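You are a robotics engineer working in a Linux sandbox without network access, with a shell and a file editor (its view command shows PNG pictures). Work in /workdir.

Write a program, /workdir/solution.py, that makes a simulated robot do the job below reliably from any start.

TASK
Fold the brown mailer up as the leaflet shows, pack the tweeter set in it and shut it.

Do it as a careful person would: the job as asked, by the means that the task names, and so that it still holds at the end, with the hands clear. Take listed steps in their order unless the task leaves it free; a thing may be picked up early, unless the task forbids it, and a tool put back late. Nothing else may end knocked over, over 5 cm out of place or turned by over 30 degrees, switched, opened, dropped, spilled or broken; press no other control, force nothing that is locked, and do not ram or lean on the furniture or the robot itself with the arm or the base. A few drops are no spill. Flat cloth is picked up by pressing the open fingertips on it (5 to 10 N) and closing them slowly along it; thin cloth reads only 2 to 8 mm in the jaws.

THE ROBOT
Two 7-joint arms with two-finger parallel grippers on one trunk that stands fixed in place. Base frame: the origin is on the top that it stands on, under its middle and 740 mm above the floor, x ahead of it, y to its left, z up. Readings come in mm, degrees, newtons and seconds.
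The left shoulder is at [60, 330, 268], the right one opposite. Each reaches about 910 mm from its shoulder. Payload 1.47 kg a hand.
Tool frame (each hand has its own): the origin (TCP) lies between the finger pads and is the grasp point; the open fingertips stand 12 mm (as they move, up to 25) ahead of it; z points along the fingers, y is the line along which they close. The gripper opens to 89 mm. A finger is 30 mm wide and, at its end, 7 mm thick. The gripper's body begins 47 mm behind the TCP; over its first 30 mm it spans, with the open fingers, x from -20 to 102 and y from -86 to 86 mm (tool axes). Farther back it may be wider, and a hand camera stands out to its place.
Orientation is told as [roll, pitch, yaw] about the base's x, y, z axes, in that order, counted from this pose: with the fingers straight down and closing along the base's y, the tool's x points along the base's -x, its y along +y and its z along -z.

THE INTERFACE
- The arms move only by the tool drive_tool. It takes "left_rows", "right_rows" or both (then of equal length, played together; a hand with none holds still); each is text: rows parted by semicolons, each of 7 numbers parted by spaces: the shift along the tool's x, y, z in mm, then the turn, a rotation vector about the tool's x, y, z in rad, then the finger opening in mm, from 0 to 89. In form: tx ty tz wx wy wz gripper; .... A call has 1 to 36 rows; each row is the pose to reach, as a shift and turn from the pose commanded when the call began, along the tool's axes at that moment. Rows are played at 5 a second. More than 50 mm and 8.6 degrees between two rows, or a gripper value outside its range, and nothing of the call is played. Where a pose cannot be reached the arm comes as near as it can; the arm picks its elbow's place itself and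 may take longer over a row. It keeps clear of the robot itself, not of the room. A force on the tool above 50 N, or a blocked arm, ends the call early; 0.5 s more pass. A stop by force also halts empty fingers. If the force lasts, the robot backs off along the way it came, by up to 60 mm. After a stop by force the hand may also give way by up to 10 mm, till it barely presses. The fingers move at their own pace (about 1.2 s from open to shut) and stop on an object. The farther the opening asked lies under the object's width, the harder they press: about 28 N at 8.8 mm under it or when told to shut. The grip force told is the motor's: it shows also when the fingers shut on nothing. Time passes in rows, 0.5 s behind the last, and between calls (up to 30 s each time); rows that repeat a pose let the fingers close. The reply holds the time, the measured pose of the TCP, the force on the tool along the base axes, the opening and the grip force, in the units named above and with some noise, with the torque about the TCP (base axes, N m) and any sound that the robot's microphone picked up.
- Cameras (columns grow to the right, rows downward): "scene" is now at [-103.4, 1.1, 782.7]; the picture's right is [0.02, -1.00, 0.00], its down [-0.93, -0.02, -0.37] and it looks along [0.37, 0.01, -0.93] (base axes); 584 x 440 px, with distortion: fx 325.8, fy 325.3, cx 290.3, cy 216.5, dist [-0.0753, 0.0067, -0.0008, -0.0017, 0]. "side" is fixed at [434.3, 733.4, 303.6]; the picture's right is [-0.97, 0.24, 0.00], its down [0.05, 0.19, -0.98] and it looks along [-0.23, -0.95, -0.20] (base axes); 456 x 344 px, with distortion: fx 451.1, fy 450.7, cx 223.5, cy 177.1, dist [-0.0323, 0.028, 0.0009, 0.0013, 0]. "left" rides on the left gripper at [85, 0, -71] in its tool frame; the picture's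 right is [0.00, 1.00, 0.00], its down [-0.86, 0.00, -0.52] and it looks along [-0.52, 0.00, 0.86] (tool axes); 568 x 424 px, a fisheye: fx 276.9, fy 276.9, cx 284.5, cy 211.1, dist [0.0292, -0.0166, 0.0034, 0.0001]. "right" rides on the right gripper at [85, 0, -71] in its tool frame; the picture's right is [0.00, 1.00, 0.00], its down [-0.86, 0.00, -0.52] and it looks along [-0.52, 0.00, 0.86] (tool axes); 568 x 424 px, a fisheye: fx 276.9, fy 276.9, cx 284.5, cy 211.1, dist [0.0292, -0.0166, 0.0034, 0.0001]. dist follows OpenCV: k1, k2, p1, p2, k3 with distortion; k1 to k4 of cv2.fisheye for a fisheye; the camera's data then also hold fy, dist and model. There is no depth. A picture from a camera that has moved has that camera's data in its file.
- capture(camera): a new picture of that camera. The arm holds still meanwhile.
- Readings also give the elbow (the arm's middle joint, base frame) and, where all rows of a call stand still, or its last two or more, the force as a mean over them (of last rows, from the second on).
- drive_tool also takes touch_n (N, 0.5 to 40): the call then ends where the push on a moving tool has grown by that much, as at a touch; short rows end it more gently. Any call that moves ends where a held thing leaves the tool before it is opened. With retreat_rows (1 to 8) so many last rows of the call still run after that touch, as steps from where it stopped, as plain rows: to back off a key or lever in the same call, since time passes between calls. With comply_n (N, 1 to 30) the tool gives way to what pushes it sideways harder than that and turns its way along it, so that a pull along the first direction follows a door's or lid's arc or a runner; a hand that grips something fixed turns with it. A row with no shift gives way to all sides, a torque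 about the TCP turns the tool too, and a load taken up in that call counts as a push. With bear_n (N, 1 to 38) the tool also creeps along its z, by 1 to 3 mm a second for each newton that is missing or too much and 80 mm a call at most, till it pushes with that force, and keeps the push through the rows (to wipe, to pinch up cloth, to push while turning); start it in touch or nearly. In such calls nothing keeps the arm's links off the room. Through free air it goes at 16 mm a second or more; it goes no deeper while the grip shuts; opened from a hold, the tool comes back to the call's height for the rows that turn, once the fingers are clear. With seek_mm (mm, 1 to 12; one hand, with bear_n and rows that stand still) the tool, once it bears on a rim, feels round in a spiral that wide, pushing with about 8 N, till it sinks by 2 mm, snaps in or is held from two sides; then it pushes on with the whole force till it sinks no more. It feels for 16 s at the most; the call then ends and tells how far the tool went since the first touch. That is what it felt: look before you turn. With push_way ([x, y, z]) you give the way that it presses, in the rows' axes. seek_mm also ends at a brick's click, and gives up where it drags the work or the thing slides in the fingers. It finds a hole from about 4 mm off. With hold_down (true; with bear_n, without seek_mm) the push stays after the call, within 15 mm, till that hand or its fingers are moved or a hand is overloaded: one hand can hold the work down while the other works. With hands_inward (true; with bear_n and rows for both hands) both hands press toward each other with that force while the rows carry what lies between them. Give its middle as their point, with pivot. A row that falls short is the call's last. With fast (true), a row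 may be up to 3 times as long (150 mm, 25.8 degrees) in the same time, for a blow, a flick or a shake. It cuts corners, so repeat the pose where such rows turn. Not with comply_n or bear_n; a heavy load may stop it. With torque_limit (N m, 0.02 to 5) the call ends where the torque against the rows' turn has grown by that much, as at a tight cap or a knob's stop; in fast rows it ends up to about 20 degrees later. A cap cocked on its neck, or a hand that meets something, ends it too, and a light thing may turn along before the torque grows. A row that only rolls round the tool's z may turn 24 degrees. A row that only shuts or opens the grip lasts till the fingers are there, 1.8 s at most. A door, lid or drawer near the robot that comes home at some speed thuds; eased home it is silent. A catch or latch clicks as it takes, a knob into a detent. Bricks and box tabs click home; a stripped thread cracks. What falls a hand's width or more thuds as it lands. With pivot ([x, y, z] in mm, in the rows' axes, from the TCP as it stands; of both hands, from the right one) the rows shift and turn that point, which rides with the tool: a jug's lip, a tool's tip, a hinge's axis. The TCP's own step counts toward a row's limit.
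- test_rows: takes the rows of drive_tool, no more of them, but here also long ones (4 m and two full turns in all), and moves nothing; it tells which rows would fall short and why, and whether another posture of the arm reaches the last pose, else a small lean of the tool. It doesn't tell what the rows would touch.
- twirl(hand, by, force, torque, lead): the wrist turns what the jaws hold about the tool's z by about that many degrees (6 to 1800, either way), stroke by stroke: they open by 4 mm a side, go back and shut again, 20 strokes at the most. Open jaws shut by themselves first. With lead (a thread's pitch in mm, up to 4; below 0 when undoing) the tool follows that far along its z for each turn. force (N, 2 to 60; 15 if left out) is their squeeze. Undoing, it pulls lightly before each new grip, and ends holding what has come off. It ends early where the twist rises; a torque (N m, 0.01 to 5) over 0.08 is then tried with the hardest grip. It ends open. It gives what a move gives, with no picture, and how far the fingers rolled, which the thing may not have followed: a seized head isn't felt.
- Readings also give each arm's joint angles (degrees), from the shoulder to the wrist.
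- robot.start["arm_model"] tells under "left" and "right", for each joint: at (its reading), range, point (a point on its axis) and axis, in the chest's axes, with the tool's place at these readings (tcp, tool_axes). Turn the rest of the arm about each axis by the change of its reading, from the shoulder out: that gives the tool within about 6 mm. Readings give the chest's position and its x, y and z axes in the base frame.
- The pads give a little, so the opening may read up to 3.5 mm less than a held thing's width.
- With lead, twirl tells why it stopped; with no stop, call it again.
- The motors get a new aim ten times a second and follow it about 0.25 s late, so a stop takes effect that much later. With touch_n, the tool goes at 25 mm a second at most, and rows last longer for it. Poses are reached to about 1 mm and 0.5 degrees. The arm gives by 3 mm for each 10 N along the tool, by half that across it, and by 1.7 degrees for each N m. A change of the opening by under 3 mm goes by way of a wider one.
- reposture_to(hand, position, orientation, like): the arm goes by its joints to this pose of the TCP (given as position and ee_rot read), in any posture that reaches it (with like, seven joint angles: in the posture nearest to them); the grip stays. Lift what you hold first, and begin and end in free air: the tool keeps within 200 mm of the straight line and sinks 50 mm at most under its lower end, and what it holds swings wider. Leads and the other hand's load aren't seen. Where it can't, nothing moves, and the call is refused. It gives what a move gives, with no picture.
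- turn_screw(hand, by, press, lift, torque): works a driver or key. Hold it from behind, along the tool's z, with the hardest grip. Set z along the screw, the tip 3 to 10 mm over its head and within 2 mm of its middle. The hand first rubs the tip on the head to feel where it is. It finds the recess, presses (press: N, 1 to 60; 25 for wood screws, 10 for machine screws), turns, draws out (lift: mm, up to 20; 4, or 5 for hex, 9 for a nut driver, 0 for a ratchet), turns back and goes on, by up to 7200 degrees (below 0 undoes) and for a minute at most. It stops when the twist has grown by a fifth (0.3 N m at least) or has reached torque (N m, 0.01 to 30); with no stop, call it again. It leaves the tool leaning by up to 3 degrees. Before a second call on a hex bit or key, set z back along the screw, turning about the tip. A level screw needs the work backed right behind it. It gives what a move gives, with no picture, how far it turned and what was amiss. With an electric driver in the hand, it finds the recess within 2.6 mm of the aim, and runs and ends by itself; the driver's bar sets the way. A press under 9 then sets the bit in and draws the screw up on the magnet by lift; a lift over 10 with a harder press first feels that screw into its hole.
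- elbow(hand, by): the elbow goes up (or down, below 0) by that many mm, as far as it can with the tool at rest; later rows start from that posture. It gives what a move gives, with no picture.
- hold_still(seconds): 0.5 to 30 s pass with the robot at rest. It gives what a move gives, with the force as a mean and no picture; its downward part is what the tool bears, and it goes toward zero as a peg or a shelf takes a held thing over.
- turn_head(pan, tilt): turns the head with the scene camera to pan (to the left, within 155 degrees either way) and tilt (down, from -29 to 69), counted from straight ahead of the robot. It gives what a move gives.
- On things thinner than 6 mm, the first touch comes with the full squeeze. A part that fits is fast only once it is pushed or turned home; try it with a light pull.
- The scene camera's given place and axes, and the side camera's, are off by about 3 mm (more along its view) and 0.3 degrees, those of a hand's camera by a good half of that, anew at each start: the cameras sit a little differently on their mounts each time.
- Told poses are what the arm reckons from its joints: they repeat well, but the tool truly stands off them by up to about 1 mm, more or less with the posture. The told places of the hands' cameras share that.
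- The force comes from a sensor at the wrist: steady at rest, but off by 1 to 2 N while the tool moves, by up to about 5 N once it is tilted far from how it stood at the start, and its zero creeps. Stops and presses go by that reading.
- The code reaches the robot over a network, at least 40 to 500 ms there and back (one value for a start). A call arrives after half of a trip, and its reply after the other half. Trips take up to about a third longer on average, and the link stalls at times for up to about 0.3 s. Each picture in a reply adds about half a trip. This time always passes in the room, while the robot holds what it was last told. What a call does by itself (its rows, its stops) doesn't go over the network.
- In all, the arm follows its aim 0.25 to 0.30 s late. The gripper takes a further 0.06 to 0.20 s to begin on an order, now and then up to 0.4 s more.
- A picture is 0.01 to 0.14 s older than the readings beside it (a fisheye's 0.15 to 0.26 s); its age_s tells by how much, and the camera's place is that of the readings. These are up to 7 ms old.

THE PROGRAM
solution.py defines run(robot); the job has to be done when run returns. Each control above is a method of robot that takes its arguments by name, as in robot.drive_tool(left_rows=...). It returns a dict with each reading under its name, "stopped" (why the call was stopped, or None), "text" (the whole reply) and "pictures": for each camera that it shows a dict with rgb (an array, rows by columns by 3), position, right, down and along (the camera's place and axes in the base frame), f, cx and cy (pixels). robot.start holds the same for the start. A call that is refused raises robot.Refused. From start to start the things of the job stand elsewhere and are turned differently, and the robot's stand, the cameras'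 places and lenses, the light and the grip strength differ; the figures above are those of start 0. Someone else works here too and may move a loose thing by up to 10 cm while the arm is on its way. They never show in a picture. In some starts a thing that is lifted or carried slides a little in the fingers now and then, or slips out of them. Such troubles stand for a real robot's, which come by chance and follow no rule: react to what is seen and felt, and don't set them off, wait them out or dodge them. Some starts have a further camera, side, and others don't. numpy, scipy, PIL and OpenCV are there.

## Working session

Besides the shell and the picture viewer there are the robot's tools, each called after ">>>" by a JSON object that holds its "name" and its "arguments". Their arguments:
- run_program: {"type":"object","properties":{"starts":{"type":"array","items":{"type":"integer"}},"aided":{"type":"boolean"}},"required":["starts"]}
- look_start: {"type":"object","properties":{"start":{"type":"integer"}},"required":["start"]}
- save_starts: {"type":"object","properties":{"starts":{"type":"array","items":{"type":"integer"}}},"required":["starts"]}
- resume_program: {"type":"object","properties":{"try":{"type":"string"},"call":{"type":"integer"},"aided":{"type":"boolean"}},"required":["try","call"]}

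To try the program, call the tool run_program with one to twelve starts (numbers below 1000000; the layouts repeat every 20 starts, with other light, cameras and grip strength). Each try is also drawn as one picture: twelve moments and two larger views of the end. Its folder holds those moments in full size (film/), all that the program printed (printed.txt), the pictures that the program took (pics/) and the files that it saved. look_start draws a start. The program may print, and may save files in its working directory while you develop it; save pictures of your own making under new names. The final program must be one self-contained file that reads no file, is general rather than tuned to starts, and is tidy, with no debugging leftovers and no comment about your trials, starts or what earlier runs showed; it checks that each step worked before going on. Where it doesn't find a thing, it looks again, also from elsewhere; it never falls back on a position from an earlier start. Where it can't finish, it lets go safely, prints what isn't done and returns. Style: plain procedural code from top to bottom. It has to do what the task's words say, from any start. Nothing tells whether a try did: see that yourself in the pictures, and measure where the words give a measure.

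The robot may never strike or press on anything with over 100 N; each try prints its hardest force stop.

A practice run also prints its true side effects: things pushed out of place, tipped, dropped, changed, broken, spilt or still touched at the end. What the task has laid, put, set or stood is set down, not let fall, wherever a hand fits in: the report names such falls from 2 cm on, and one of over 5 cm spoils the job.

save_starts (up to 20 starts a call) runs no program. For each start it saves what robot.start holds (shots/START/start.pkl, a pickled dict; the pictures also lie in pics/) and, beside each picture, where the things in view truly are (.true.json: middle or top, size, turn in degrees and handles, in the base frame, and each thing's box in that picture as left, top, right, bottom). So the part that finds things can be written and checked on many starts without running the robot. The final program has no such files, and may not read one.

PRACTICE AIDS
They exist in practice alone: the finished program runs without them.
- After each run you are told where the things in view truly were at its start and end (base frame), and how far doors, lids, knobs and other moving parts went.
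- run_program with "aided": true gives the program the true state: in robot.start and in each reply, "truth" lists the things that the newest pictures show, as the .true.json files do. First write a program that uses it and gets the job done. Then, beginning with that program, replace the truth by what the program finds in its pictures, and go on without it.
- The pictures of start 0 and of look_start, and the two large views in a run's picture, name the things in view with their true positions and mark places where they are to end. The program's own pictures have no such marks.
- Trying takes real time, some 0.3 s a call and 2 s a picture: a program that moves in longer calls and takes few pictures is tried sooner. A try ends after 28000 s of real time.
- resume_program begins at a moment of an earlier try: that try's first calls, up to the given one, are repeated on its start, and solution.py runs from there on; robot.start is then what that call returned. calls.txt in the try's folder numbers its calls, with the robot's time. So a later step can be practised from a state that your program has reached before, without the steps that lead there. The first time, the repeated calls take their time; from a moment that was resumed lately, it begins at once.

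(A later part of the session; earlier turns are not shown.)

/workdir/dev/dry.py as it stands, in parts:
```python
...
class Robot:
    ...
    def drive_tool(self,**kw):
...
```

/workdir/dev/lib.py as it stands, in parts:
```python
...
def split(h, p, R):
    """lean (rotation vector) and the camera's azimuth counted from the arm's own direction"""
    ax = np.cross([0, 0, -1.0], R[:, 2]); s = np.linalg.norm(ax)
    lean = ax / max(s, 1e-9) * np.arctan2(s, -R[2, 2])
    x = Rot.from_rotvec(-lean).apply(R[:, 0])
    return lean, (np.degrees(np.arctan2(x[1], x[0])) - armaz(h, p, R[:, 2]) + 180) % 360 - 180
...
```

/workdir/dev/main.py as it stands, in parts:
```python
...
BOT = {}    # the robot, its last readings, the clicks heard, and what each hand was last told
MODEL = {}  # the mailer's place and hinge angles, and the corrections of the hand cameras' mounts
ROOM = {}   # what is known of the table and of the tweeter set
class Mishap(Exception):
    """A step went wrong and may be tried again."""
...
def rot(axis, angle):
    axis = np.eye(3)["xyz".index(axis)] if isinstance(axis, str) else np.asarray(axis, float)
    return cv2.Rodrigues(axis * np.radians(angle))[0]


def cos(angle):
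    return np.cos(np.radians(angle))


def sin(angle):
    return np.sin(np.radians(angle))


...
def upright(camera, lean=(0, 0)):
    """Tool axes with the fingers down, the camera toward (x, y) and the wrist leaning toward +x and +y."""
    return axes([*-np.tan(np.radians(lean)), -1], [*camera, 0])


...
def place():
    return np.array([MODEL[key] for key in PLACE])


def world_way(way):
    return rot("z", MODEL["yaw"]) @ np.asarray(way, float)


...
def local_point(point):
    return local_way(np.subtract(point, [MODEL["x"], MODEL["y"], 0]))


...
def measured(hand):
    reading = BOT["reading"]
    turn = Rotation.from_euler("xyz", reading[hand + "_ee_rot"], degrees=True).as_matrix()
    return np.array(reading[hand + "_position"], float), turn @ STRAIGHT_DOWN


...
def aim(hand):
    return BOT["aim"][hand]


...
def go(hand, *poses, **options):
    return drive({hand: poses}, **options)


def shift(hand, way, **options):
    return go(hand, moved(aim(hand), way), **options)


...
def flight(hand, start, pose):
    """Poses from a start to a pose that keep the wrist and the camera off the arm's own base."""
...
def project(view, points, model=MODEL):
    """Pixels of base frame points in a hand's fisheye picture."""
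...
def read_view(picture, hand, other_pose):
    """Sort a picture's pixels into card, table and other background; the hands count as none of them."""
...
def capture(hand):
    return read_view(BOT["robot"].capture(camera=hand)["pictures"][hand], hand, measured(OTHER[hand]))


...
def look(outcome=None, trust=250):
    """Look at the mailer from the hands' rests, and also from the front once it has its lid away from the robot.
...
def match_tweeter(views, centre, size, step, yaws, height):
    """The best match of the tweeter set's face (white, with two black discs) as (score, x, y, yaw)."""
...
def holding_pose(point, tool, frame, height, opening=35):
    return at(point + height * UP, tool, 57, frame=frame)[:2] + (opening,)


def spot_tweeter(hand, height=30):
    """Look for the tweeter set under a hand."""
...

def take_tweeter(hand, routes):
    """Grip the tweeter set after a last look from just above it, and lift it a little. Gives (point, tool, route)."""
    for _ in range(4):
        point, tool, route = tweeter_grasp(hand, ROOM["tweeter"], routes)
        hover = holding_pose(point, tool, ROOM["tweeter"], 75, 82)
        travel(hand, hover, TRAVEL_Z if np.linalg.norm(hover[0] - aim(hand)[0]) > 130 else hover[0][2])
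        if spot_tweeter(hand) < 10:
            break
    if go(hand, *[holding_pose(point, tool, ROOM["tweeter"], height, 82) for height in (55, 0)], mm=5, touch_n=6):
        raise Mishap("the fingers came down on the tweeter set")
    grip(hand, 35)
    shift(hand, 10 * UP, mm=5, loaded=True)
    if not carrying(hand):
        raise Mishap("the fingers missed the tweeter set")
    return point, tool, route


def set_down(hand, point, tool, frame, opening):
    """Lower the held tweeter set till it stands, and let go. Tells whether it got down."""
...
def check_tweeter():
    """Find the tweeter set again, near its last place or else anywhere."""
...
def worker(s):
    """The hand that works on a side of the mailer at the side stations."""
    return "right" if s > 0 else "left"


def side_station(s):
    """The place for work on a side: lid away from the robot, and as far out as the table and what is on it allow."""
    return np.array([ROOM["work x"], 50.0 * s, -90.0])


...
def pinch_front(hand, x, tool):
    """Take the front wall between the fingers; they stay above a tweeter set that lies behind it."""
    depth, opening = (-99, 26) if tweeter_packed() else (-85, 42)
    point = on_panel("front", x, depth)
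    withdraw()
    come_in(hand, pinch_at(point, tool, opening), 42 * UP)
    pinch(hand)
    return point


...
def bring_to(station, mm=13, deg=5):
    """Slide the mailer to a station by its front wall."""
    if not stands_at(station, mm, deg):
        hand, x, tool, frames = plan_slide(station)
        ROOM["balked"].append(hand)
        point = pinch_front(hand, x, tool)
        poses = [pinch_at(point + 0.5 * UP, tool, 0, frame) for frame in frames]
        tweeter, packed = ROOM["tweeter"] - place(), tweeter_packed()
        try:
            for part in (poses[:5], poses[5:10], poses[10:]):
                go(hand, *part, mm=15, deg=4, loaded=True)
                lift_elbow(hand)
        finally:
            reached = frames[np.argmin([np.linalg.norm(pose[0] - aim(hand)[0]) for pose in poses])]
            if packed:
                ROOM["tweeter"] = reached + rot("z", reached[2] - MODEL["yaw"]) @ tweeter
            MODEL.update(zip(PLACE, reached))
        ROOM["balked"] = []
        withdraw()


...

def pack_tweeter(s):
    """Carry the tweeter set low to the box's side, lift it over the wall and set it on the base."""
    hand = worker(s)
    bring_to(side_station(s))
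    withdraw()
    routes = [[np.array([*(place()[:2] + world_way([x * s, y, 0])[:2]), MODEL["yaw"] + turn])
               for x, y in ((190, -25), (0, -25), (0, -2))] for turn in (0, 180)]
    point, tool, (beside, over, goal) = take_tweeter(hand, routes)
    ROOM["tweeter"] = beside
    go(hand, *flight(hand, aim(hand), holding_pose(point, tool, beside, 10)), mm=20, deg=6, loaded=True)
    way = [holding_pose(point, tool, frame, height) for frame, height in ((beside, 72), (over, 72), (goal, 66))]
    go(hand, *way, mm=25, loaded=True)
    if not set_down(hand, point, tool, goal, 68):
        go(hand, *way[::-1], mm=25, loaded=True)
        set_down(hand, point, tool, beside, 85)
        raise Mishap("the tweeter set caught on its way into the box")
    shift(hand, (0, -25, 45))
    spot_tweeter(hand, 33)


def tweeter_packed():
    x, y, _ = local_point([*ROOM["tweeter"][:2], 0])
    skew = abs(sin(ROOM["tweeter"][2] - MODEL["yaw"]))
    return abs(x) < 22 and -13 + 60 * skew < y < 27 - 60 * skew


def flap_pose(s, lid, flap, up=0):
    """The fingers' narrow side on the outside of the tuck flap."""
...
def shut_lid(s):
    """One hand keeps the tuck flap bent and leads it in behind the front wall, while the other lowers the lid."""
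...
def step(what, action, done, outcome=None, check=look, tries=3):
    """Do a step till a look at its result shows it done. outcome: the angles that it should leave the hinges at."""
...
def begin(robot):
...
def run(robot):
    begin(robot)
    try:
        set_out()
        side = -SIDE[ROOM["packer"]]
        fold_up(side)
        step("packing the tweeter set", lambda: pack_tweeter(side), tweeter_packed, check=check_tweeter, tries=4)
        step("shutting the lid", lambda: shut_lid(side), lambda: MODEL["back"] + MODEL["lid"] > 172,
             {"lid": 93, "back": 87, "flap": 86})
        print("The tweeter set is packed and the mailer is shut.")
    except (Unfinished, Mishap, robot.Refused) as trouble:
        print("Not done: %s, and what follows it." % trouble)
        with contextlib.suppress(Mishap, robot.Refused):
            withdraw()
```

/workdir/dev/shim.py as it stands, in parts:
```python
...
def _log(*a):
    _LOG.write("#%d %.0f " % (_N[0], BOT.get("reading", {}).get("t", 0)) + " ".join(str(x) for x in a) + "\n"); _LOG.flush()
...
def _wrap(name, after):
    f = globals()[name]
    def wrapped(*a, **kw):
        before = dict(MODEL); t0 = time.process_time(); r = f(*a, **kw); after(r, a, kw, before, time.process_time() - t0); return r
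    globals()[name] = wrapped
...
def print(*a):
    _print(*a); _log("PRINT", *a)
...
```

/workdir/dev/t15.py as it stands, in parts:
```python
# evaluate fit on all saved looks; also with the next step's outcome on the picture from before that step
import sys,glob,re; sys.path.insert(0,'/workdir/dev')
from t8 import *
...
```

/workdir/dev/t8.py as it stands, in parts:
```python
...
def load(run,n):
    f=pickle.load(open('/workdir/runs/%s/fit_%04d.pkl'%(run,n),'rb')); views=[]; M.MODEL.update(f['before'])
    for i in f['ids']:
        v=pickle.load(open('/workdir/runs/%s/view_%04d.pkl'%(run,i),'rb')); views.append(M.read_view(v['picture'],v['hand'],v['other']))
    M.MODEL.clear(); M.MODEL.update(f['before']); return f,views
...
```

View /workdir/v211.png

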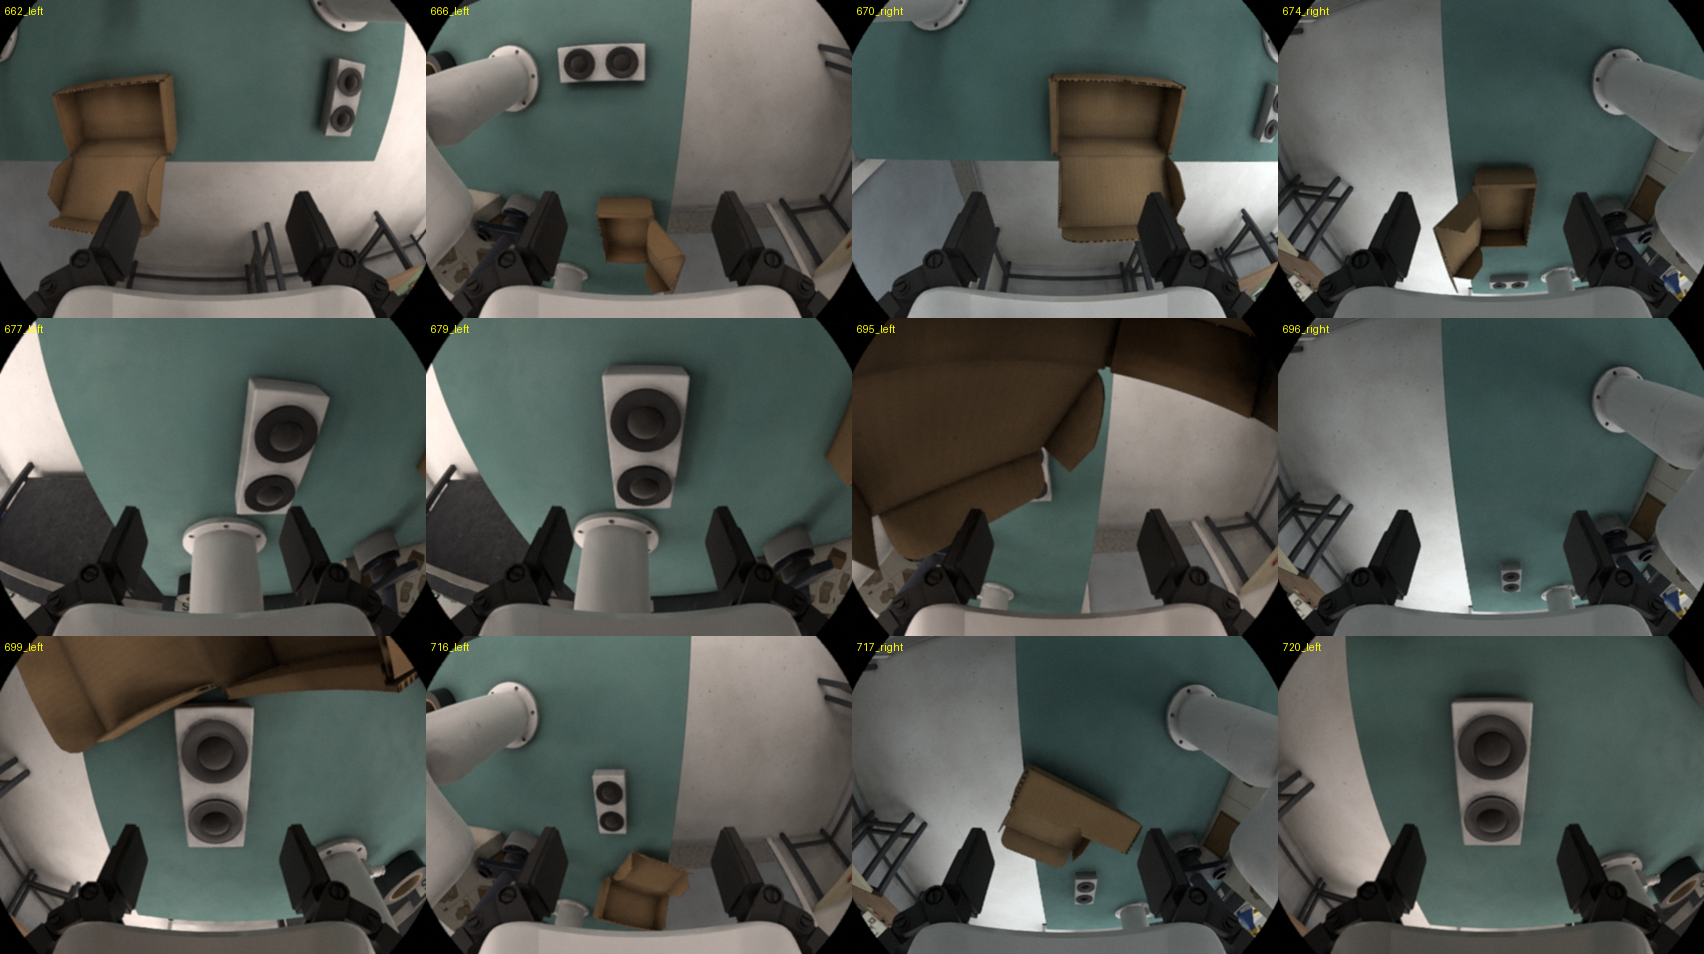

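```bash
cd /workdir; python3 - <<'E'
import json,numpy as np
np.set_printoptions(precision=2,suppress=True)
for n in "677_left 679_left 699_left 720_left".split():
    j=json.load(open('runs/069_start211/pics/%s.json'%n))
    r,d,a=[np.array(j[k]) for k in('right','down','along')]
    z=0.86*a-0.52*d; x=-0.52*a-0.86*d
    print(n,'tcp',np.array(j['position'])-85*x+71*z,'z',z,'x',x, 'lean',np.degrees(np.arccos(-z[2]/np.linalg.norm(z))))
E
grep -h "grasp" runs/06[5-8]*/log.txt | grep -v "array(\[2[0-9.]*, *3[0-9.]*, *[01]" | cut -c1-110 | awk '{$1="";$2="";print}' | sed 's/\[array.*//' | sort | uniq -c
```

```text
677_left tcp [244.43 348.05 107.33] z [-0.21  0.   -0.98] x [ 0.98  0.   -0.21] lean 11.979546920809396
679_left tcp [234.92 294.97 108.55] z [-0.21 -0.   -0.98] x [ 0.98 -0.02 -0.21] lean 11.994705227993983
699_left tcp [244.06 188.61 105.45] z [ 0.    0.   -1.01] x [ 0.05 -1.   -0.  ] lean 0.16502132151557086
720_left tcp [246.72 150.37 103.88] z [ 0.    0.01 -1.01] x [-0.   -1.01 -0.01] lean 0.3973366317761407
      2   grasp [ 0. 0. 12.1] [ 0.2 -0. -1. ] cam [-1. 0. -0.2] 
     26   grasp [ 0. 0. 12.1] [-0.2 -0. -1. ] cam [ 1. 0. -0.2] 
      1   grasp [ 0. 0. 15.1] [-0.4 -0. -0.9] cam [ 0.9 0. -0.4] 
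      1   grasp [0. 0. 9.] [-0. -0. -1.] cam [1. 0. 0.] 
```

```bash
cd /workdir; cat > solution.py <<'E'
import numpy as np
from scipy.spatial.transform import Rotation
def show(r):
    for t in r.get("truth") or []:
        n=t["name"]
        if n in("brown mailer","tweeter set"): print(n,t["centre"],t["yaw"],t["tilt"])
        elif any(k in n for k in("wing","lid","flap","back wall")): print(" ",n,t.get("centre"),t.get("now"))
def run(robot):
    r=robot.start
    print(r["left_position"],r["left_ee_rot"],r["left_wrist_force"],r["left_grip_width"],r["left_joint angles"])
    show(robot.capture(camera="right")); robot.capture(camera="left"); robot.capture(camera="scene")
    R=Rotation.from_euler("xyz",r["left_ee_rot"],degrees=True).as_matrix()@np.diag([-1.,1,-1])
    rows="; ".join("%.2f %.2f %.2f 0 0 0 35"%tuple(R.T@[0,0,-k]) for k in range(4,71,4))
    r=robot.drive_tool(left_rows=rows,touch_n=4)
    print(r["left_position"],r["left_wrist_force"],r["left_ft_torque"],r["stopped"])
    show(robot.capture(camera="right")); robot.capture(camera="left"); robot.capture(camera="scene")
E
```

```text
(no output)
```

>>> {"name": "resume_program", "arguments": {"try": "069_start211", "call": 620, "aided": true}}

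```text
start 211: the program ran to its end; ended at 1586 s after 7 calls; force stops 0; side effects: pk pair is still touched; picture: runs/070_start211/film.png
truly, at the start (base frame, mm): brown mailer middle [211.0, -103.0, 2.0], turned 53.0 degrees; tweeter set middle [241.0, 297.0, 19.0], turned 5.0 degrees; brown mailer inside top [208.0, -101.0, 3.0], turned 53.0 degrees; brown mailer right inner wall middle [321.0, 44.0, 2.0], turned to 0.0 degrees (shut 90.0, open 0.0); brown mailer right wall top middle [303.0, 21.0, 2.0], turned to 0.0 degrees (shut 90.0, open 0.0); brown mailer right outer wall middle [286.0, -3.0, 2.0], turned to -0.0 degrees (shut 90.0, open 0.0); brown mailer right front ear middle [348.0, -56.0, 2.0], turned to -0.0 degrees (shut 90.0, open 0.0); brown mailer front wall middle [277.0, -153.0, 2.0], turned to 0.0 degrees (shut 90.0, open 0.0); brown mailer right back ear middle [217.0, 42.0, 2.0], turned to 0.0 degrees (shut 90.0, open 0.0); brown mailer right lid wing middle [141.0, 81.0, 2.0], turned to 0.0 degrees (shut 90.0, open 0.0); brown mailer left front ear middle [205.0, -248.0, 2.0], turned to -0.0 degrees (shut 90.0, open 0.0); brown mailer back wall middle [144.0, -53.0, 2.0], turned to -0.0 degrees (shut 90.0, open 0.0)
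truly, at the end (base frame, mm): brown mailer middle [273.0, -42.0, 2.0], turned -90.0 degrees; tweeter set middle [270.0, -18.0, 48.0], turned -89.0 degrees; brown mailer inside top [277.0, -42.0, 3.0], turned -90.0 degrees; brown mailer front wall middle [216.0, -43.0, 28.0], turned to 90.6 degrees (shut 90.0, open 0.0); brown mailer back wall middle [332.0, -42.0, 28.0], turned to 83.4 degrees (shut 90.0, open 0.0); brown mailer right wall top middle [273.0, -138.0, 55.0], turned to 80.6 degrees (shut 90.0, open 0.0); brown mailer right inner wall middle [273.0, -134.0, 30.0], turned to 98.5 degrees (shut 90.0, open 0.0); brown mailer right outer wall middle [273.0, -141.0, 28.0], turned to 89.5 degrees (shut 90.0, open 0.0); brown mailer right front ear middle [242.0, -138.0, 26.0], turned to 89.5 degrees (shut 90.0, open 0.0); brown mailer left wall top middle [272.0, 53.0, 55.0], turned to 80.4 degrees (shut 90.0, open 0.0); brown mailer left inner wall middle [272.0, 49.0, 30.0], turned to 98.8 degrees (shut 90.0, open 0.0); brown mailer lid middle [362.0, -42.0, 102.0], turned to -22.8 degrees (shut 90.0, open 0.0); brown mailer right back ear middle [308.0, -137.0, 29.0], turned to 89.7 degrees (shut 90.0, open 0.0); brown mailer left outer wall middle [272.0, 56.0, 28.0], turned to 89.5 degrees (shut 90.0, open 0.0); brown mailer left front ear middle [241.0, 52.0, 26.0], turned to 89.5 degrees (shut 90.0, open 0.0); brown mailer left back ear middle [307.0, 53.0, 29.0], turned to 89.6 degrees (shut 90.0, open 0.0)
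truly, parts that move: brown mailer right inner wall turns from 90 (shut) to 0 (open) degrees: 0 at the start, -0.6 to 110.2 on the way, 98.5 at the end; brown mailer right wall top turns from 90 (shut) to 0 (open) degrees: 0 at the start, -0.1 to 98.3 on the way, 80.6 at the end; brown mailer right outer wall turns from 90 (shut) to 0 (open) degrees: -0 at the start, -0 to 90.5 on the way, 89.5 at the end; brown mailer right front ear turns from 90 (shut) to 0 (open) degrees: -0 at the start, -53.6 to 149 on the way, 89.5 at the end; brown mailer front wall turns from 90 (shut) to 0 (open) degrees: 0 at the start, 0 to 153.2 on the way, 90.6 at the end; brown mailer right back ear turns from 90 (shut) to 0 (open) degrees: 0 at the start, -27.9 to 151.9 on the way, 89.7 at the end; brown mailer right lid wing turns from 90 (shut) to 0 (open) degrees: 0 at the start, -9.7 to 161.6 on the way, 94.8 at the end; brown mailer left front ear turns from 90 (shut) to 0 (open) degrees: -0 at the start, -53.6 to 146.7 on the way, 89.5 at the end
[269.8, -46.6, 98.5] [-0.1, -12.6, 90.3] [-1.2, 0.4, 0.8] 57.0 [37.4, 12.7, 26.9, 124.0, -13.4, 56.8, -16.8]
brown mailer [273.0, -43.0, 2.0] -90.0 0
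tweeter set [270.0, -16.0, 76.0] -89.0 0
  brown mailer lid [362.0, -42.0, 102.0] -22.7
  brown mailer back wall [332.0, -42.0, 28.0] 83.4
  brown mailer right lid wing [347.0, -128.0, 113.0] 94.8
  brown mailer left lid wing [346.0, 42.0, 113.0] 98.4
[269.8, -47.4, 59.3] [-0.3, 0.9, 0.7] [-0.05, -0.01, -0.02] stopped in row 12 (left hand): the force on the tool changed by as much as was asked; the commanded pose now lies on the row's line, as far along as the tool got
brown mailer [273.0, -42.0, 2.0] -90.0 0
tweeter set [270.0, -18.0, 48.0] -89.0 24
  brown mailer back wall [332.0, -42.0, 28.0] 83.4
  brown mailer lid [362.0, -42.0, 102.0] -22.8
```

```bash
cd /workdir; cp dev/final_a.py solution.py; ls runs/070_start211/pics | grep png | tail -8; python3 - <<'E'
from PIL import Image, ImageDraw
import glob,re
fs=sorted(glob.glob('runs/070_start211/pics/*.png'),key=lambda f:int(re.findall(r'/(\d+)_',f)[-1]))[-6:]
W=Image.new('RGB',(3*568,2*424))
for i,f in enumerate(fs):
    im=Image.open(f).resize((568,424)); ImageDraw.Draw(im).text((5,5),f[-14:],fill='yellow'); W.paste(im,(i%3*568,i//3*424))
W.save('v211.png')
E
grep -h "pack_tweeter<<module>\|set_down<pack" runs/06[78]*/trace.txt | grep "TW=" | grep "set_down" | cut -c1-140 | head -30
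```

```text
686_right.png
687_left.png
688_scene.png
690_right.png
691_left.png
692_scene.png
#682 1606.3 set_down<pack_tweeter L[-0.1 -0.9 15.1] F[-0.2 -0.1 -1.7] g57 TOUCH | M=271,-46,-90 TW=269,-45,22,-90 tilt0
#659 1463.2 set_down<pack_tweeter L[-0. -0.9 15.5] F[-0.4 -0.1 -1.4] g57 TOUCH | M=273,-48,-90 TW=272,-43,22,90 tilt0
#660 1464.5 set_down<pack_tweeter L[1.5 -1.4 17.9] F[-0.7 0.4 0.5] g68 | TW=272,-44,22,90 tilt0
#747 1670.0 set_down<pack_tweeter L[-1.4 -2.7 15.9] F[0.5 -1.2 -3.2] g57 TOUCH | M=272,-48,-89 TW=269,-45,22,-89 tilt0
#748 1671.3 set_down<pack_tweeter L[0.6 -2.7 17.9] F[0.4 -1.3 -1. ] g68 | TW=269,-47,22,-89 tilt0
#707 1490.2 set_down<pack_tweeter L[0.1 -0.9 15.7] F[-0.7 -1.5 -1.9] g57 TOUCH | M=271,-48,-90 TW=269,-47,23,-90 tilt0
#708 1491.4 set_down<pack_tweeter L[-0.2 -0.9 18.2] F[-0.8 -1.4 -0.2] g68 | TW=269,-47,22,-90 tilt0
#649 1469.8 set_down<pack_tweeter L[-0.7 -0.2 15.8] F[0.2 -0. -1.7] g57 TOUCH | M=271,-49,-90 TW=271,-45,22,90 tilt0
#701 1549.8 set_down<pack_tweeter L[-0.2 0.6 15.7] F[1. -0.2 -1.7] g57 TOUCH | M=271,-43,-90 TW=270,-39,22,-90 tilt0
#702 1551.6 set_down<pack_tweeter L[0.3 0.6 17.9] F[1.1 -0.3 0.4] g68 | TW=270,-40,22,-90 tilt0
#701 1747.9 set_down<pack_tweeter L[-0.1 -0.8 15.5] F[-0.9 -0.1 -2.2] g57 TOUCH | M=272,-44,-90 TW=269,-44,22,90 tilt0
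#702 1749.4 set_down<pack_tweeter L[0.5 -0.7 17.8] F[-0.9 -0.2 -0.2] g68 | TW=269,-45,22,90 tilt0
#707 1497.0 set_down<pack_tweeter L[-0.6 -0.5 15.5] F[0.2 -0.3 -2.7] g57 TOUCH | M=272,-45,-90 TW=272,-45,22,90 tilt0
#708 1498.2 set_down<pack_tweeter L[-0.6 -0.5 17.7] F[0.1 -0.3 -0.8] g68 | TW=272,-46,22,90 tilt0
#726 1743.5 set_down<pack_tweeter L[-1.6 -1.1 15.3] F[-0.6 0.6 -1.7] g57 TOUCH | M=269,-45,-90 TW=267,-42,22,-90 tilt0
#727 1745.0 set_down<pack_tweeter L[-1.3 -0.6 17.7] F[-0.1 -0. 0.2] g68 | TW=267,-44,22,-91 tilt0
#803 1761.3 set_down<pack_tweeter L[-0.4 -1.4 16. ] F[-0.5 -0.2 -1.3] g57 TOUCH | M=269,-42,-90 TW=267,-40,22,90 tilt0
#738 1640.9 set_down<pack_tweeter L[-0.2 -2.9 15.9] F[-0.7 -1. -2.3] g57 TOUCH | M=272,-45,-90 TW=269,-45,22,89 tilt0
#683 1531.9 set_down<pack_tweeter L[-0.4 -1.7 15.6] F[0.2 0.1 -1.3] g57 TOUCH | TW=271,-48,22,-91 tilt0
#684 1533.2 set_down<pack_tweeter L[-0.6 -1.3 17.9] F[0. 0. 0.5] g68 | TW=272,-48,22,-91 tilt0
#632 1343.5 set_down<pack_tweeter L[-0.3 -0.5 15.3] F[-0.4 -0.4 -2. ] g57 TOUCH | M=272,-47,-90 TW=271,-46,22,90 tilt0
#633 1344.7 set_down<pack_tweeter L[-0.7 -0.4 17.7] F[-0.4 -0.2 -0.2] g68 | TW=271,-47,22,90 tilt0
#620 1420.2 set_down<pack_tweeter L[-0.5 -1.8 15.7] F[-0.6 -0.3 1.5] g57 TOUCH | M=275,-49,-90 TW=270,-47,22,-91 tilt0
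#629 1429.2 set_down<pack_tweeter L[-0.2 -1.2 15.1] F[0.5 0.1 -1.5] g57 TOUCH | M=273,-48,-91 TW=271,-46,22,-91 tilt0
#607 1597.0 set_down<pack_tweeter L[-0.5 -1.5 16. ] F[0.4 0.8 -1.1] g57 TOUCH | TW=273,-50,22,-90 tilt0
#656 1615.1 set_down<pack_tweeter R[-0.3 0.3 15.6] F[-0.9 0.4 -3.1] g57 TOUCH | M=233,49,-89 TW=233,48,22,-89 tilt0
#654 1402.0 set_down<pack_tweeter R[-0.4 -1.7 15. ] F[-0.1 1.2 0.7] g57 TOUCH | TW=222,45,22,90 tilt0
#646 1410.0 set_down<pack_tweeter L[-0.8 -1.3 11.7] F[-0.4 -0.3 -2.5] g57 TOUCH | TW=272,-46,22,89 tilt0
#687 1662.7 set_down<pack_tweeter L[0.5 -2.3 18.2] F[0.6 0.5 1.9] g57 TOUCH | M=233,-44,-89 TW=230,-44,22,90 tilt0
```

View /workdir/v211.png

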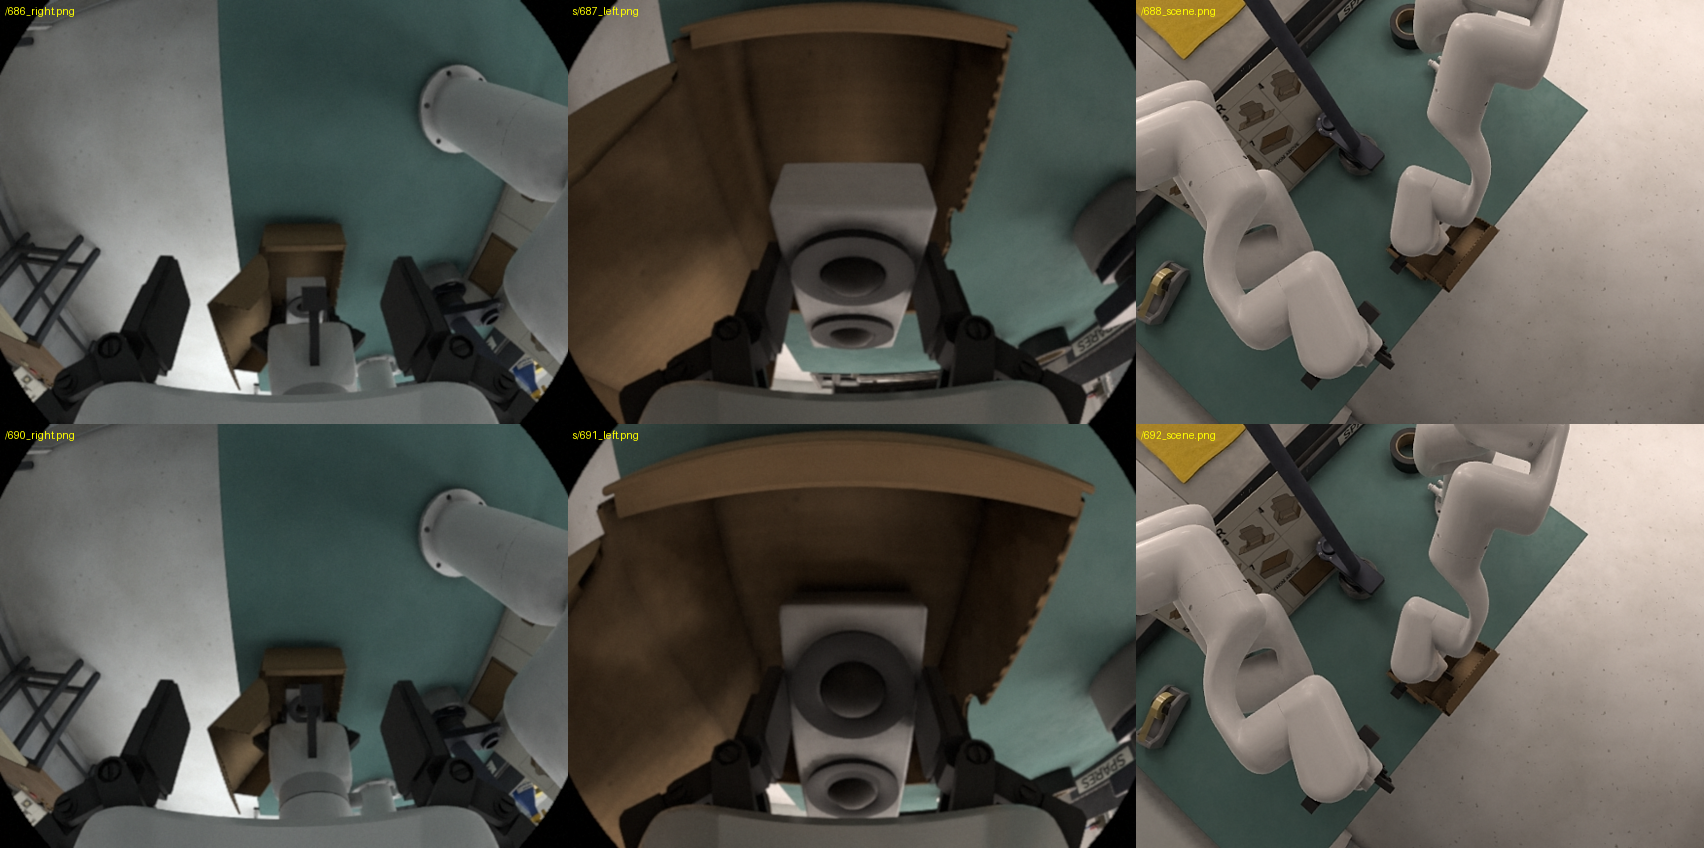

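```bash
cd /workdir; cat > dev/t20.py <<'E'
import sys,json; sys.path.insert(0,'dev')
import main as m, numpy as np
from PIL import Image
m.MODEL.update({("mount",h,i):0. for h in m.HANDS for i in range(6)})
for n,h in (("687_left",66),("691_left",27)):
    j=json.load(open('runs/070_start211/pics/%s.json'%n)); j['rgb']=np.array(Image.open('runs/070_start211/pics/%s.png'%n))[...,:3]
    v=m.read_view(j,'left',(np.array([300,-290,280.]),m.STRAIGHT_DOWN))
    for drop in range(-6,25,3):
        print(n,drop,np.round(m.match_tweeter([v],(270,-45),45,1.5,[-90],30+h-drop),2))
E
python3 dev/t20.py
```

```text
687_left -6 [ 1.800e-01  2.625e+02 -4.350e+01 -9.000e+01]
687_left -3 [ 2.700e-01  2.745e+02 -4.350e+01 -9.000e+01]
687_left 0 [  0.35 273.   -37.5  -90.  ]
687_left 3 [  0.44 273.   -31.5  -90.  ]
687_left 6 [  0.51 271.5  -25.5  -90.  ]
687_left 9 [  0.55 270.   -21.   -90.  ]
687_left 12 [  0.53 270.   -16.5  -90.  ]
687_left 15 [  0.46 268.5  -13.5  -90.  ]
687_left 18 [  0.38 267.    -9.   -90.  ]
687_left 21 [  0.36 270.   -78.   -90.  ]
687_left 24 [  0.34 271.5  -76.5  -90.  ]
691_left -6 [  0.28 270.   -37.5  -90.  ]
691_left -3 [  0.31 268.5  -30.   -90.  ]
691_left 0 [  0.32 270.   -24.   -90.  ]
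691_left 3 [  0.32 270.   -18.   -90.  ]
691_left 6 [  0.31 270.   -12.   -90.  ]
691_left 9 [  0.31 270.    -3.   -90.  ]
691_left 12 [  0.29 271.5    0.   -90.  ]
691_left 15 [  0.33 271.5  -79.5  -90.  ]
691_left 18 [  0.39 270.   -79.5  -90.  ]
691_left 21 [  0.46 270.   -78.   -90.  ]
691_left 24 [  0.5 270.  -76.5 -90. ]
```

```bash
cd /workdir; cat > dev/t20.py <<'E'
import sys,json,itertools,cv2,time; sys.path.insert(0,'dev')
import main as m, numpy as np
from main import *
from PIL import Image
m.MODEL.update({("mount",h,i):0. for h in m.HANDS for i in range(6)})
ring=np.array([(25.5*cos(a),25.5*sin(a),z) for a in range(0,360,15) for z in (30,38)])
block=np.array(list(itertools.product(range(-66,67,22),np.linspace(-27.5,27.5,5),(0,30))))
def draw(view,frame,off):
    image=np.zeros(view["white"].shape,np.float32)
    for solid,shade in ((block,1),(ring+[33,0,0],0.3),(ring-[33,0,0],0.3)):
        px=project(view,(solid+off)@rot("z",frame[2]).T+[*frame[:2],0])
        cv2.fillConvexPoly(image,cv2.convexHull(px.round().astype(np.int32)),shade)
    return image
if __name__=="__main__":
  n,h="687_left",66
  j=json.load(open('runs/070_start211/pics/%s.json'%n)); j['rgb']=np.array(Image.open('runs/070_start211/pics/%s.png'%n))[...,:3]
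  v=m.read_view(j,'left',(np.array([300,-290,280.]),m.STRAIGHT_DOWN))
  frame=np.array([270,-45,-89.7]); seen=v['white']*(1-v['table'])
  c=int(v['cx']); roi=np.s_[:-60,c-70:c+70]
  t=time.time()
  S=np.array([[np.corrcoef(draw(v,frame,[a,0,h-d])[roi].ravel(),seen[roi].ravel())[0,1] for a in range(-45,46,3)] for d in range(-3,22,3)])
  np.set_printoptions(linewidth=250); print(time.time()-t); print(list(range(-45,46,3))); print((S*100).round().astype(int))
  im=draw(v,frame,[-29,0,57]); o=j['rgb'].copy(); o[cv2.Canny((im*255).astype(np.uint8),30,60)>0]=(255,0,0)
  Image.fromarray(np.hstack([o,np.dstack([seen.clip(0,255).astype(np.uint8)]*3)])).save('v.png')
E
python3 dev/t20.py
```

```text
0.10310935974121094
[-45, -42, -39, -36, -33, -30, -27, -24, -21, -18, -15, -12, -9, -6, -3, 0, 3, 6, 9, 12, 15, 18, 21, 24, 27, 30, 33, 36, 39, 42, 45]
[[  9  14  19  23  28  34  39  43  47  47  48  46  41  33  26  19  12   4  -3  -8 -12 -15 -18 -20 -17 -13 -10  -3   1   7   8]
 [ 15  20  25  29  35  39  43  47  50  51  50  46  39  32  26  18  11   2  -4  -8 -11 -15 -19 -21 -17 -12  -7   0   2   7  15]
 [ 21  26  31  36  40  44  47  52  54  53  50  44  38  31  24  16   7  -1  -6 -10 -14 -17 -20 -20 -15  -8  -4   1   4  14  28]
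 [ 27  32  37  41  45  49  54  58  58  55  50  43  37  29  20  11   2  -3  -8 -11 -15 -17 -19 -17 -11  -5  -2   3  10  25  33]
 [ 34  39  42  46  51  57  62  62  59  54  48  40  32  23  15   6  -1  -5  -9 -12 -14 -16 -17 -13  -8  -4   0   9  20  30  33]
 [ 38  42  47  51  58  64  64  61  56  49  41  33  25  17   9   2  -3  -7 -10 -11 -13 -13 -14 -11  -7  -1   6  17  24  30  29]
 [ 41  46  51  57  64  64  61  55  48  41  34  27  19  11   3  -2  -5  -8 -10 -11 -11 -12 -13 -10  -5   4  13  20  23  26  26]
 [ 45  49  55  62  63  60  54  48  41  34  27  20  13   5   0  -4  -7  -8  -9 -10 -11 -12 -13  -9  -1   9  14  19  21  23  23]
 [ 47  53  58  61  58  53  47  41  35  28  22  15   7   2  -3  -6  -8  -8 -10 -10 -11 -13 -13  -5   4  11  15  17  19  21  20]]
```

View /workdir/v.png

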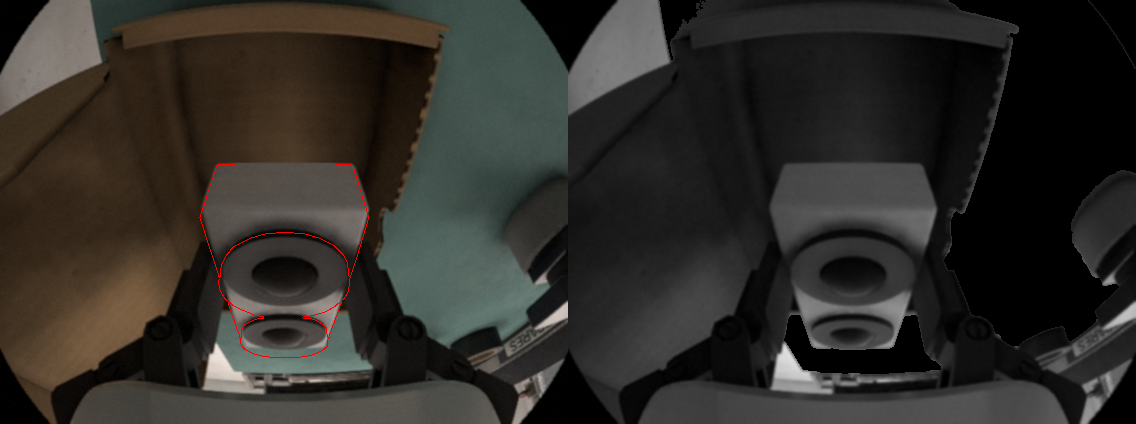

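```bash
cd /workdir; sed -i 's/for z in (30,38)\]/for z in (30,33)]/; s/25.5\*/25*/g' dev/t20.py; python3 dev/t20.py | cut -c1-130; grep -o '"name": "tweeter set"[^}]*' shots/11/pics/000_scene.true.json | cut -c1-200
```

```text
0.10931539535522461
[-45, -42, -39, -36, -33, -30, -27, -24, -21, -18, -15, -12, -9, -6, -3, 0, 3, 6, 9, 12, 15, 18, 21, 24, 27, 30, 33, 36, 39, 42, 4
[[ 11  16  20  24  28  33  38  42  46  47  49  48  44  39  35  29  21  11   2  -5 -10 -15 -21 -24 -21 -15 -11  -2   4  11  20]
 [ 16  20  24  28  34  39  43  48  50  52  52  51  47  41  33  25  16   6  -3  -9 -14 -19 -22 -23 -17 -10  -5   4   9  19  28]
 [ 21  26  31  36  41  45  49  53  56  58  58  53  46  37  28  18   8  -1  -8 -12 -16 -18 -20 -18 -11  -4   0   9  17  28  39]
 [ 28  33  39  43  47  51  57  62  65  63  57  48  39  30  21  12   2  -4  -9 -12 -15 -15 -15 -12  -6   0   6  17  25  37  44]
 [ 37  41  45  50  55  62  70  70  65  58  50  41  33  25  15   6  -1  -5  -8 -10 -11 -11 -10  -7  -1   7  14  23  33  38  39]
 [ 42  46  52  58  65  70  68  64  57  50  42  34  26  17   9   2  -3  -6  -7  -7  -7  -7  -7  -2   5  12  19  27  31  35  33]
 [ 47  52  58  62  67  65  61  56  48  41  34  27  19  11   4  -1  -4  -6  -6  -5  -4  -4  -4   1   8  14  20  26  29  30  28]
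 [ 50  54  58  62  63  59  54  48  41  34  27  20  13   6   1  -2  -4  -4  -3  -2  -3  -3  -3   2   8  16  20  24  26  26  22]
 [ 50  54  58  60  57  53  47  40  34  27  21  15   8   3   0  -2  -2  -1  -2  -3  -4  -4  -4   2  10  17  20  22  22  21  17]]
"name": "tweeter set", "centre": [241.0, 297.0, 19.0], "size": [135.0, 57.0, 38.0], "yaw": 5.0, "tilt": 0, "foot_top_z": [0.0, 38.0], "box": [371, 155, 423, 220]
```

```bash
cd /workdir; python3 - <<'E'
import sys; sys.path.insert(0,'/workdir/dev'); from ed import *
s=open('dev/p2.py').read().rstrip('\n')
s+='''


def slid_in_fingers(hand, frame, height):
    """How far the tweeter set lies, in its own axes, from the place and height where a hand means to hold it."""
    view = capture(hand)
    block = np.array(list(itertools.product(np.linspace(-67, 67, 7), np.linspace(-28, 28, 5), (0, 30))))
    disc = np.array([(25 * cos(angle), 25 * sin(angle), z) for angle in range(0, 360, 15) for z in (30, 33)])
    between_fingers = np.s_[:-60, int(view["cx"]) - 70:int(view["cx"]) + 70]
    seen = (view["white"] * (1 - view["table"]))[between_fingers].ravel()
    best = (0.5, (0, 0, 0))
    for slide in itertools.product(range(-45, 46, 3), [0], range(-21, 4, 3)):
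        image = np.zeros_like(view["white"])
        for solid, shade in ((block, 1), (disc + [33, 0, 0], 0.3), (disc - [33, 0, 0], 0.3)):
            pixels = project(view, (solid + slide) @ rot("z", frame[2]).T + [*frame[:2], height])
            cv2.fillConvexPoly(image, cv2.convexHull(pixels.round().astype(np.int32)), shade)
        best = max(best, (np.corrcoef(image[between_fingers].ravel(), seen)[0, 1], slide))
    return np.array(best[1])


'''
open('dev/p2.py','w').write(s)
fn('p4','pack_tweeter','''def pack_tweeter(s):
    """Carry the tweeter set low to the box's side, lift it over the wall and set it on the middle of the base."""
    def carry(*spots):
        go(hand, *[holding_pose(point, tool, frame, height) for frame, height in spots], mm=25, loaded=True)

    hand = worker(s)
    bring_to(side_station(s))
    withdraw()
    routes = [[np.array([*(place()[:2] + world_way([x * s, y, 0])[:2]), yaw])
               for x, y in ((190, -25), (0, -25), (0, -2))] for yaw in (MODEL["yaw"], MODEL["yaw"] + 180)
              if not tweeter_inside() or cos(yaw - ROOM["tweeter"][2]) >= 0]
    point, tool, (beside, over, goal) = take_tweeter(hand, routes, 72 if tweeter_inside() else 82)
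    if not tweeter_inside():
        ROOM["tweeter"] = beside
        go(hand, *flight(hand, aim(hand), holding_pose(point, tool, beside, 10)), mm=20, deg=6, loaded=True)
    lifted = (ROOM["tweeter"], 72)
    for spots in ([lifted], [lifted, (over, 72), (goal, 66)]):
        carry(*spots)
        point = point - slid_in_fingers(hand, *spots[-1])
    carry((goal, 66))
    if not set_down(hand, point, tool, goal, 68):
        carry((goal, 72), (over, 112), (beside, 112))
        set_down(hand, point, tool, beside, 85)
        raise Mishap("the tweeter set caught on its way into the box")
    shift(hand, (0, -25, 45))
    spot_tweeter(hand, 33)
''')
fn('p4','tweeter_packed','''def check_packing():
    check_tweeter()
    look()


def tweeter_inside():
    return (np.abs(local_point([*ROOM["tweeter"][:2], 0])[:2]) < [90, 55]).all()


def tweeter_packed():
    """Whether the tweeter set lies so squarely in the box that the lid's wings and the tuck flap can pass it."""
    x, y, _ = local_point([*ROOM["tweeter"][:2], 0])
    skew = abs(sin(ROOM["tweeter"][2] - MODEL["yaw"]))
    return abs(x) < 12 and -13 + 60 * skew < y < 27 - 60 * skew
''')
sub('p4','(-99, 26) if tweeter_packed() else','(-99, 26) if tweeter_inside() else')
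sub('p4','''tweeter, packed = ROOM["tweeter"] - place(), tweeter_packed()''','''tweeter, inside = ROOM["tweeter"] - place(), tweeter_inside()''')
sub('p4','            if packed:\n','            if inside:\n')
sub('p3','def take_tweeter(hand, routes):','def take_tweeter(hand, routes, opening=82):')
sub('p3','ROOM["tweeter"], 75, 82)','ROOM["tweeter"], 75, opening)')
sub('p3','''    if go(hand, *[holding_pose(point, tool, ROOM["tweeter"], height, 82) for height in (55, 0)], mm=5, touch_n=6):
''','''    if go(hand, *[holding_pose(point, tool, ROOM["tweeter"], height, opening) for height in (55, 0)], mm=5, touch_n=6):
''')
sub('p9','tweeter_packed, check=check_tweeter, tries=4)','tweeter_packed, check=check_packing, tries=5)')
E
cat > dev/x20.py <<'E'

_wrap("slid_in_fingers", lambda r, a, kw, b, dt: _log("slid", r, "%.1fs" % dt, "meant", a[1], a[2], "true", _T.get("tweeter set", {}).get("centre")))
_sl, _tk = slid_in_fingers, take_tweeter
_FORCED = []
def slid_in_fingers(*a):
    r = _sl(*a)
    return np.array(_FORCED.pop(0)) if _FORCED else r
def _run(robot):
    global take_tweeter, withdraw
    begin(robot)
    BOT["aim"]["left"] = (*measured("left"), 35)
    MODEL.update(x=271.8, y=-45.5, yaw=-90, front=90, back=83, lid=-22, flap=59)
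    for s in (1, -1):
        up = {("outer", s): 89.5, ("top", s): 80.5, ("inner", s): 98.5, ("back ear", s): 90, ("front ear", s): 90}
        MODEL.update(up); ROOM["fixed"] += up; MODEL["wing", s] = 95
    ROOM.update({"work x": 270, "far edge": 350, "ahead": 999, "packer": "left", "taken": ROOM["free"].copy(), "tweeter": np.array([269.8, -45.5, -90])})
    _w = withdraw
    def first(hand, routes, opening):
        global take_tweeter, withdraw
        take_tweeter, withdraw = _tk, _w
        return np.array([0, 0, 12.1]), upright((1, 0), (12, 0)), routes[0]
    take_tweeter, withdraw = first, lambda: None
    n = [0]
    def done(): n[0] += 1; return n[0] > 1 and tweeter_packed()
    _FORCED.extend(_PLAN[0])
    step("packing", lambda: pack_tweeter(-1), done, check=check_packing, tries=5)
    for plan in _PLAN[1:]:
        n[0] = 0; _FORCED.extend(plan)
        step("packing", lambda: pack_tweeter(-1), done, check=check_packing, tries=5)
    step("shutting the lid", lambda: shut_lid(-1), lambda: MODEL["back"] + MODEL["lid"] > 172, {"lid": 93, "back": 87, "flap": 86})
_PLAN = [[], [(0, 0, 0), (18, 0, 0)], [(0, 0, 0), (30, 0, 0)]]
E
dev/mk dev/x20.py; awk 'length>120{print FILENAME": "FNR": "length}' dev/main.py
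```

```text
(no output)
```

>>> {"name": "resume_program", "arguments": {"try": "069_start211", "call": 620, "aided": true}}

```text
start 211: the program ran to its end; ended at 1955 s after 159 calls; force stops 0; side effects: none; picture: runs/071_start211/film.png
truly, at the start (base frame, mm): brown mailer middle [211.0, -103.0, 2.0], turned 53.0 degrees; tweeter set middle [241.0, 297.0, 19.0], turned 5.0 degrees; brown mailer inside top [208.0, -101.0, 3.0], turned 53.0 degrees; brown mailer right inner wall middle [321.0, 44.0, 2.0], turned to 0.0 degrees (shut 90.0, open 0.0); brown mailer right wall top middle [303.0, 21.0, 2.0], turned to 0.0 degrees (shut 90.0, open 0.0); brown mailer right outer wall middle [286.0, -3.0, 2.0], turned to -0.0 degrees (shut 90.0, open 0.0); brown mailer right front ear middle [348.0, -56.0, 2.0], turned to -0.0 degrees (shut 90.0, open 0.0); brown mailer front wall middle [277.0, -153.0, 2.0], turned to 0.0 degrees (shut 90.0, open 0.0); brown mailer right back ear middle [217.0, 42.0, 2.0], turned to 0.0 degrees (shut 90.0, open 0.0); brown mailer right lid wing middle [141.0, 81.0, 2.0], turned to 0.0 degrees (shut 90.0, open 0.0); brown mailer left front ear middle [205.0, -248.0, 2.0], turned to -0.0 degrees (shut 90.0, open 0.0); brown mailer back wall middle [144.0, -53.0, 2.0], turned to -0.0 degrees (shut 90.0, open 0.0)
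truly, at the end (base frame, mm): brown mailer middle [277.0, -44.0, 2.0], turned -91.0 degrees; tweeter set middle [274.0, -43.0, 22.0], turned -91.0 degrees; brown mailer right wall top middle [275.0, -139.0, 55.0], turned to 80.7 degrees (shut 90.0, open 0.0); brown mailer right outer wall middle [275.0, -143.0, 28.0], turned to 89.5 degrees (shut 90.0, open 0.0); brown mailer right inner wall middle [275.0, -135.0, 30.0], turned to 98.5 degrees (shut 90.0, open 0.0); brown mailer left wall top middle [278.0, 51.0, 55.0], turned to 80.4 degrees (shut 90.0, open 0.0); brown mailer lid middle [279.0, -44.0, 52.0], turned to 93.7 degrees (shut 90.0, open 0.0); brown mailer left outer wall middle [278.0, 54.0, 28.0], turned to 89.5 degrees (shut 90.0, open 0.0); brown mailer left inner wall middle [278.0, 47.0, 30.0], turned to 98.7 degrees (shut 90.0, open 0.0); brown mailer left lid wing middle [280.0, 40.0, 33.0], turned to 98.3 degrees (shut 90.0, open 0.0); brown mailer back wall middle [334.0, -45.0, 28.0], turned to 88.6 degrees (shut 90.0, open 0.0); brown mailer tuck flap middle [224.0, -43.0, 27.0], turned to 85.5 degrees (shut 90.0, open 0.0); brown mailer front wall middle [220.0, -43.0, 28.0], turned to 90.6 degrees (shut 90.0, open 0.0)
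truly, parts that move: brown mailer right inner wall turns from 90 (shut) to 0 (open) degrees: 0 at the start, 0 to 98.5 on the way, 98.5 at the end; brown mailer right wall top turns from 90 (shut) to 0 (open) degrees: 0 at the start, 0 to 80.7 on the way, 80.7 at the end; brown mailer right outer wall turns from 90 (shut) to 0 (open) degrees: -0 at the start, -0 to 89.5 on the way, 89.5 at the end; brown mailer right front ear turns from 90 (shut) to 0 (open) degrees: -0 at the start, -0 to -0 on the way, -0 at the end; brown mailer front wall turns from 90 (shut) to 0 (open) degrees: 0 at the start, 0 to 90.6 on the way, 90.6 at the end; brown mailer right back ear turns from 90 (shut) to 0 (open) degrees: 0 at the start, 0 to 89.8 on the way, 89.5 at the end; brown mailer right lid wing turns from 90 (shut) to 0 (open) degrees: 0 at the start, 0 to 94.8 on the way, 94.7 at the end; brown mailer left front ear turns from 90 (shut) to 0 (open) degrees: -0 at the start, -0 to 89.5 on the way, 89.5 at the end
packing: the tweeter set caught on its way into the box; trying again
```

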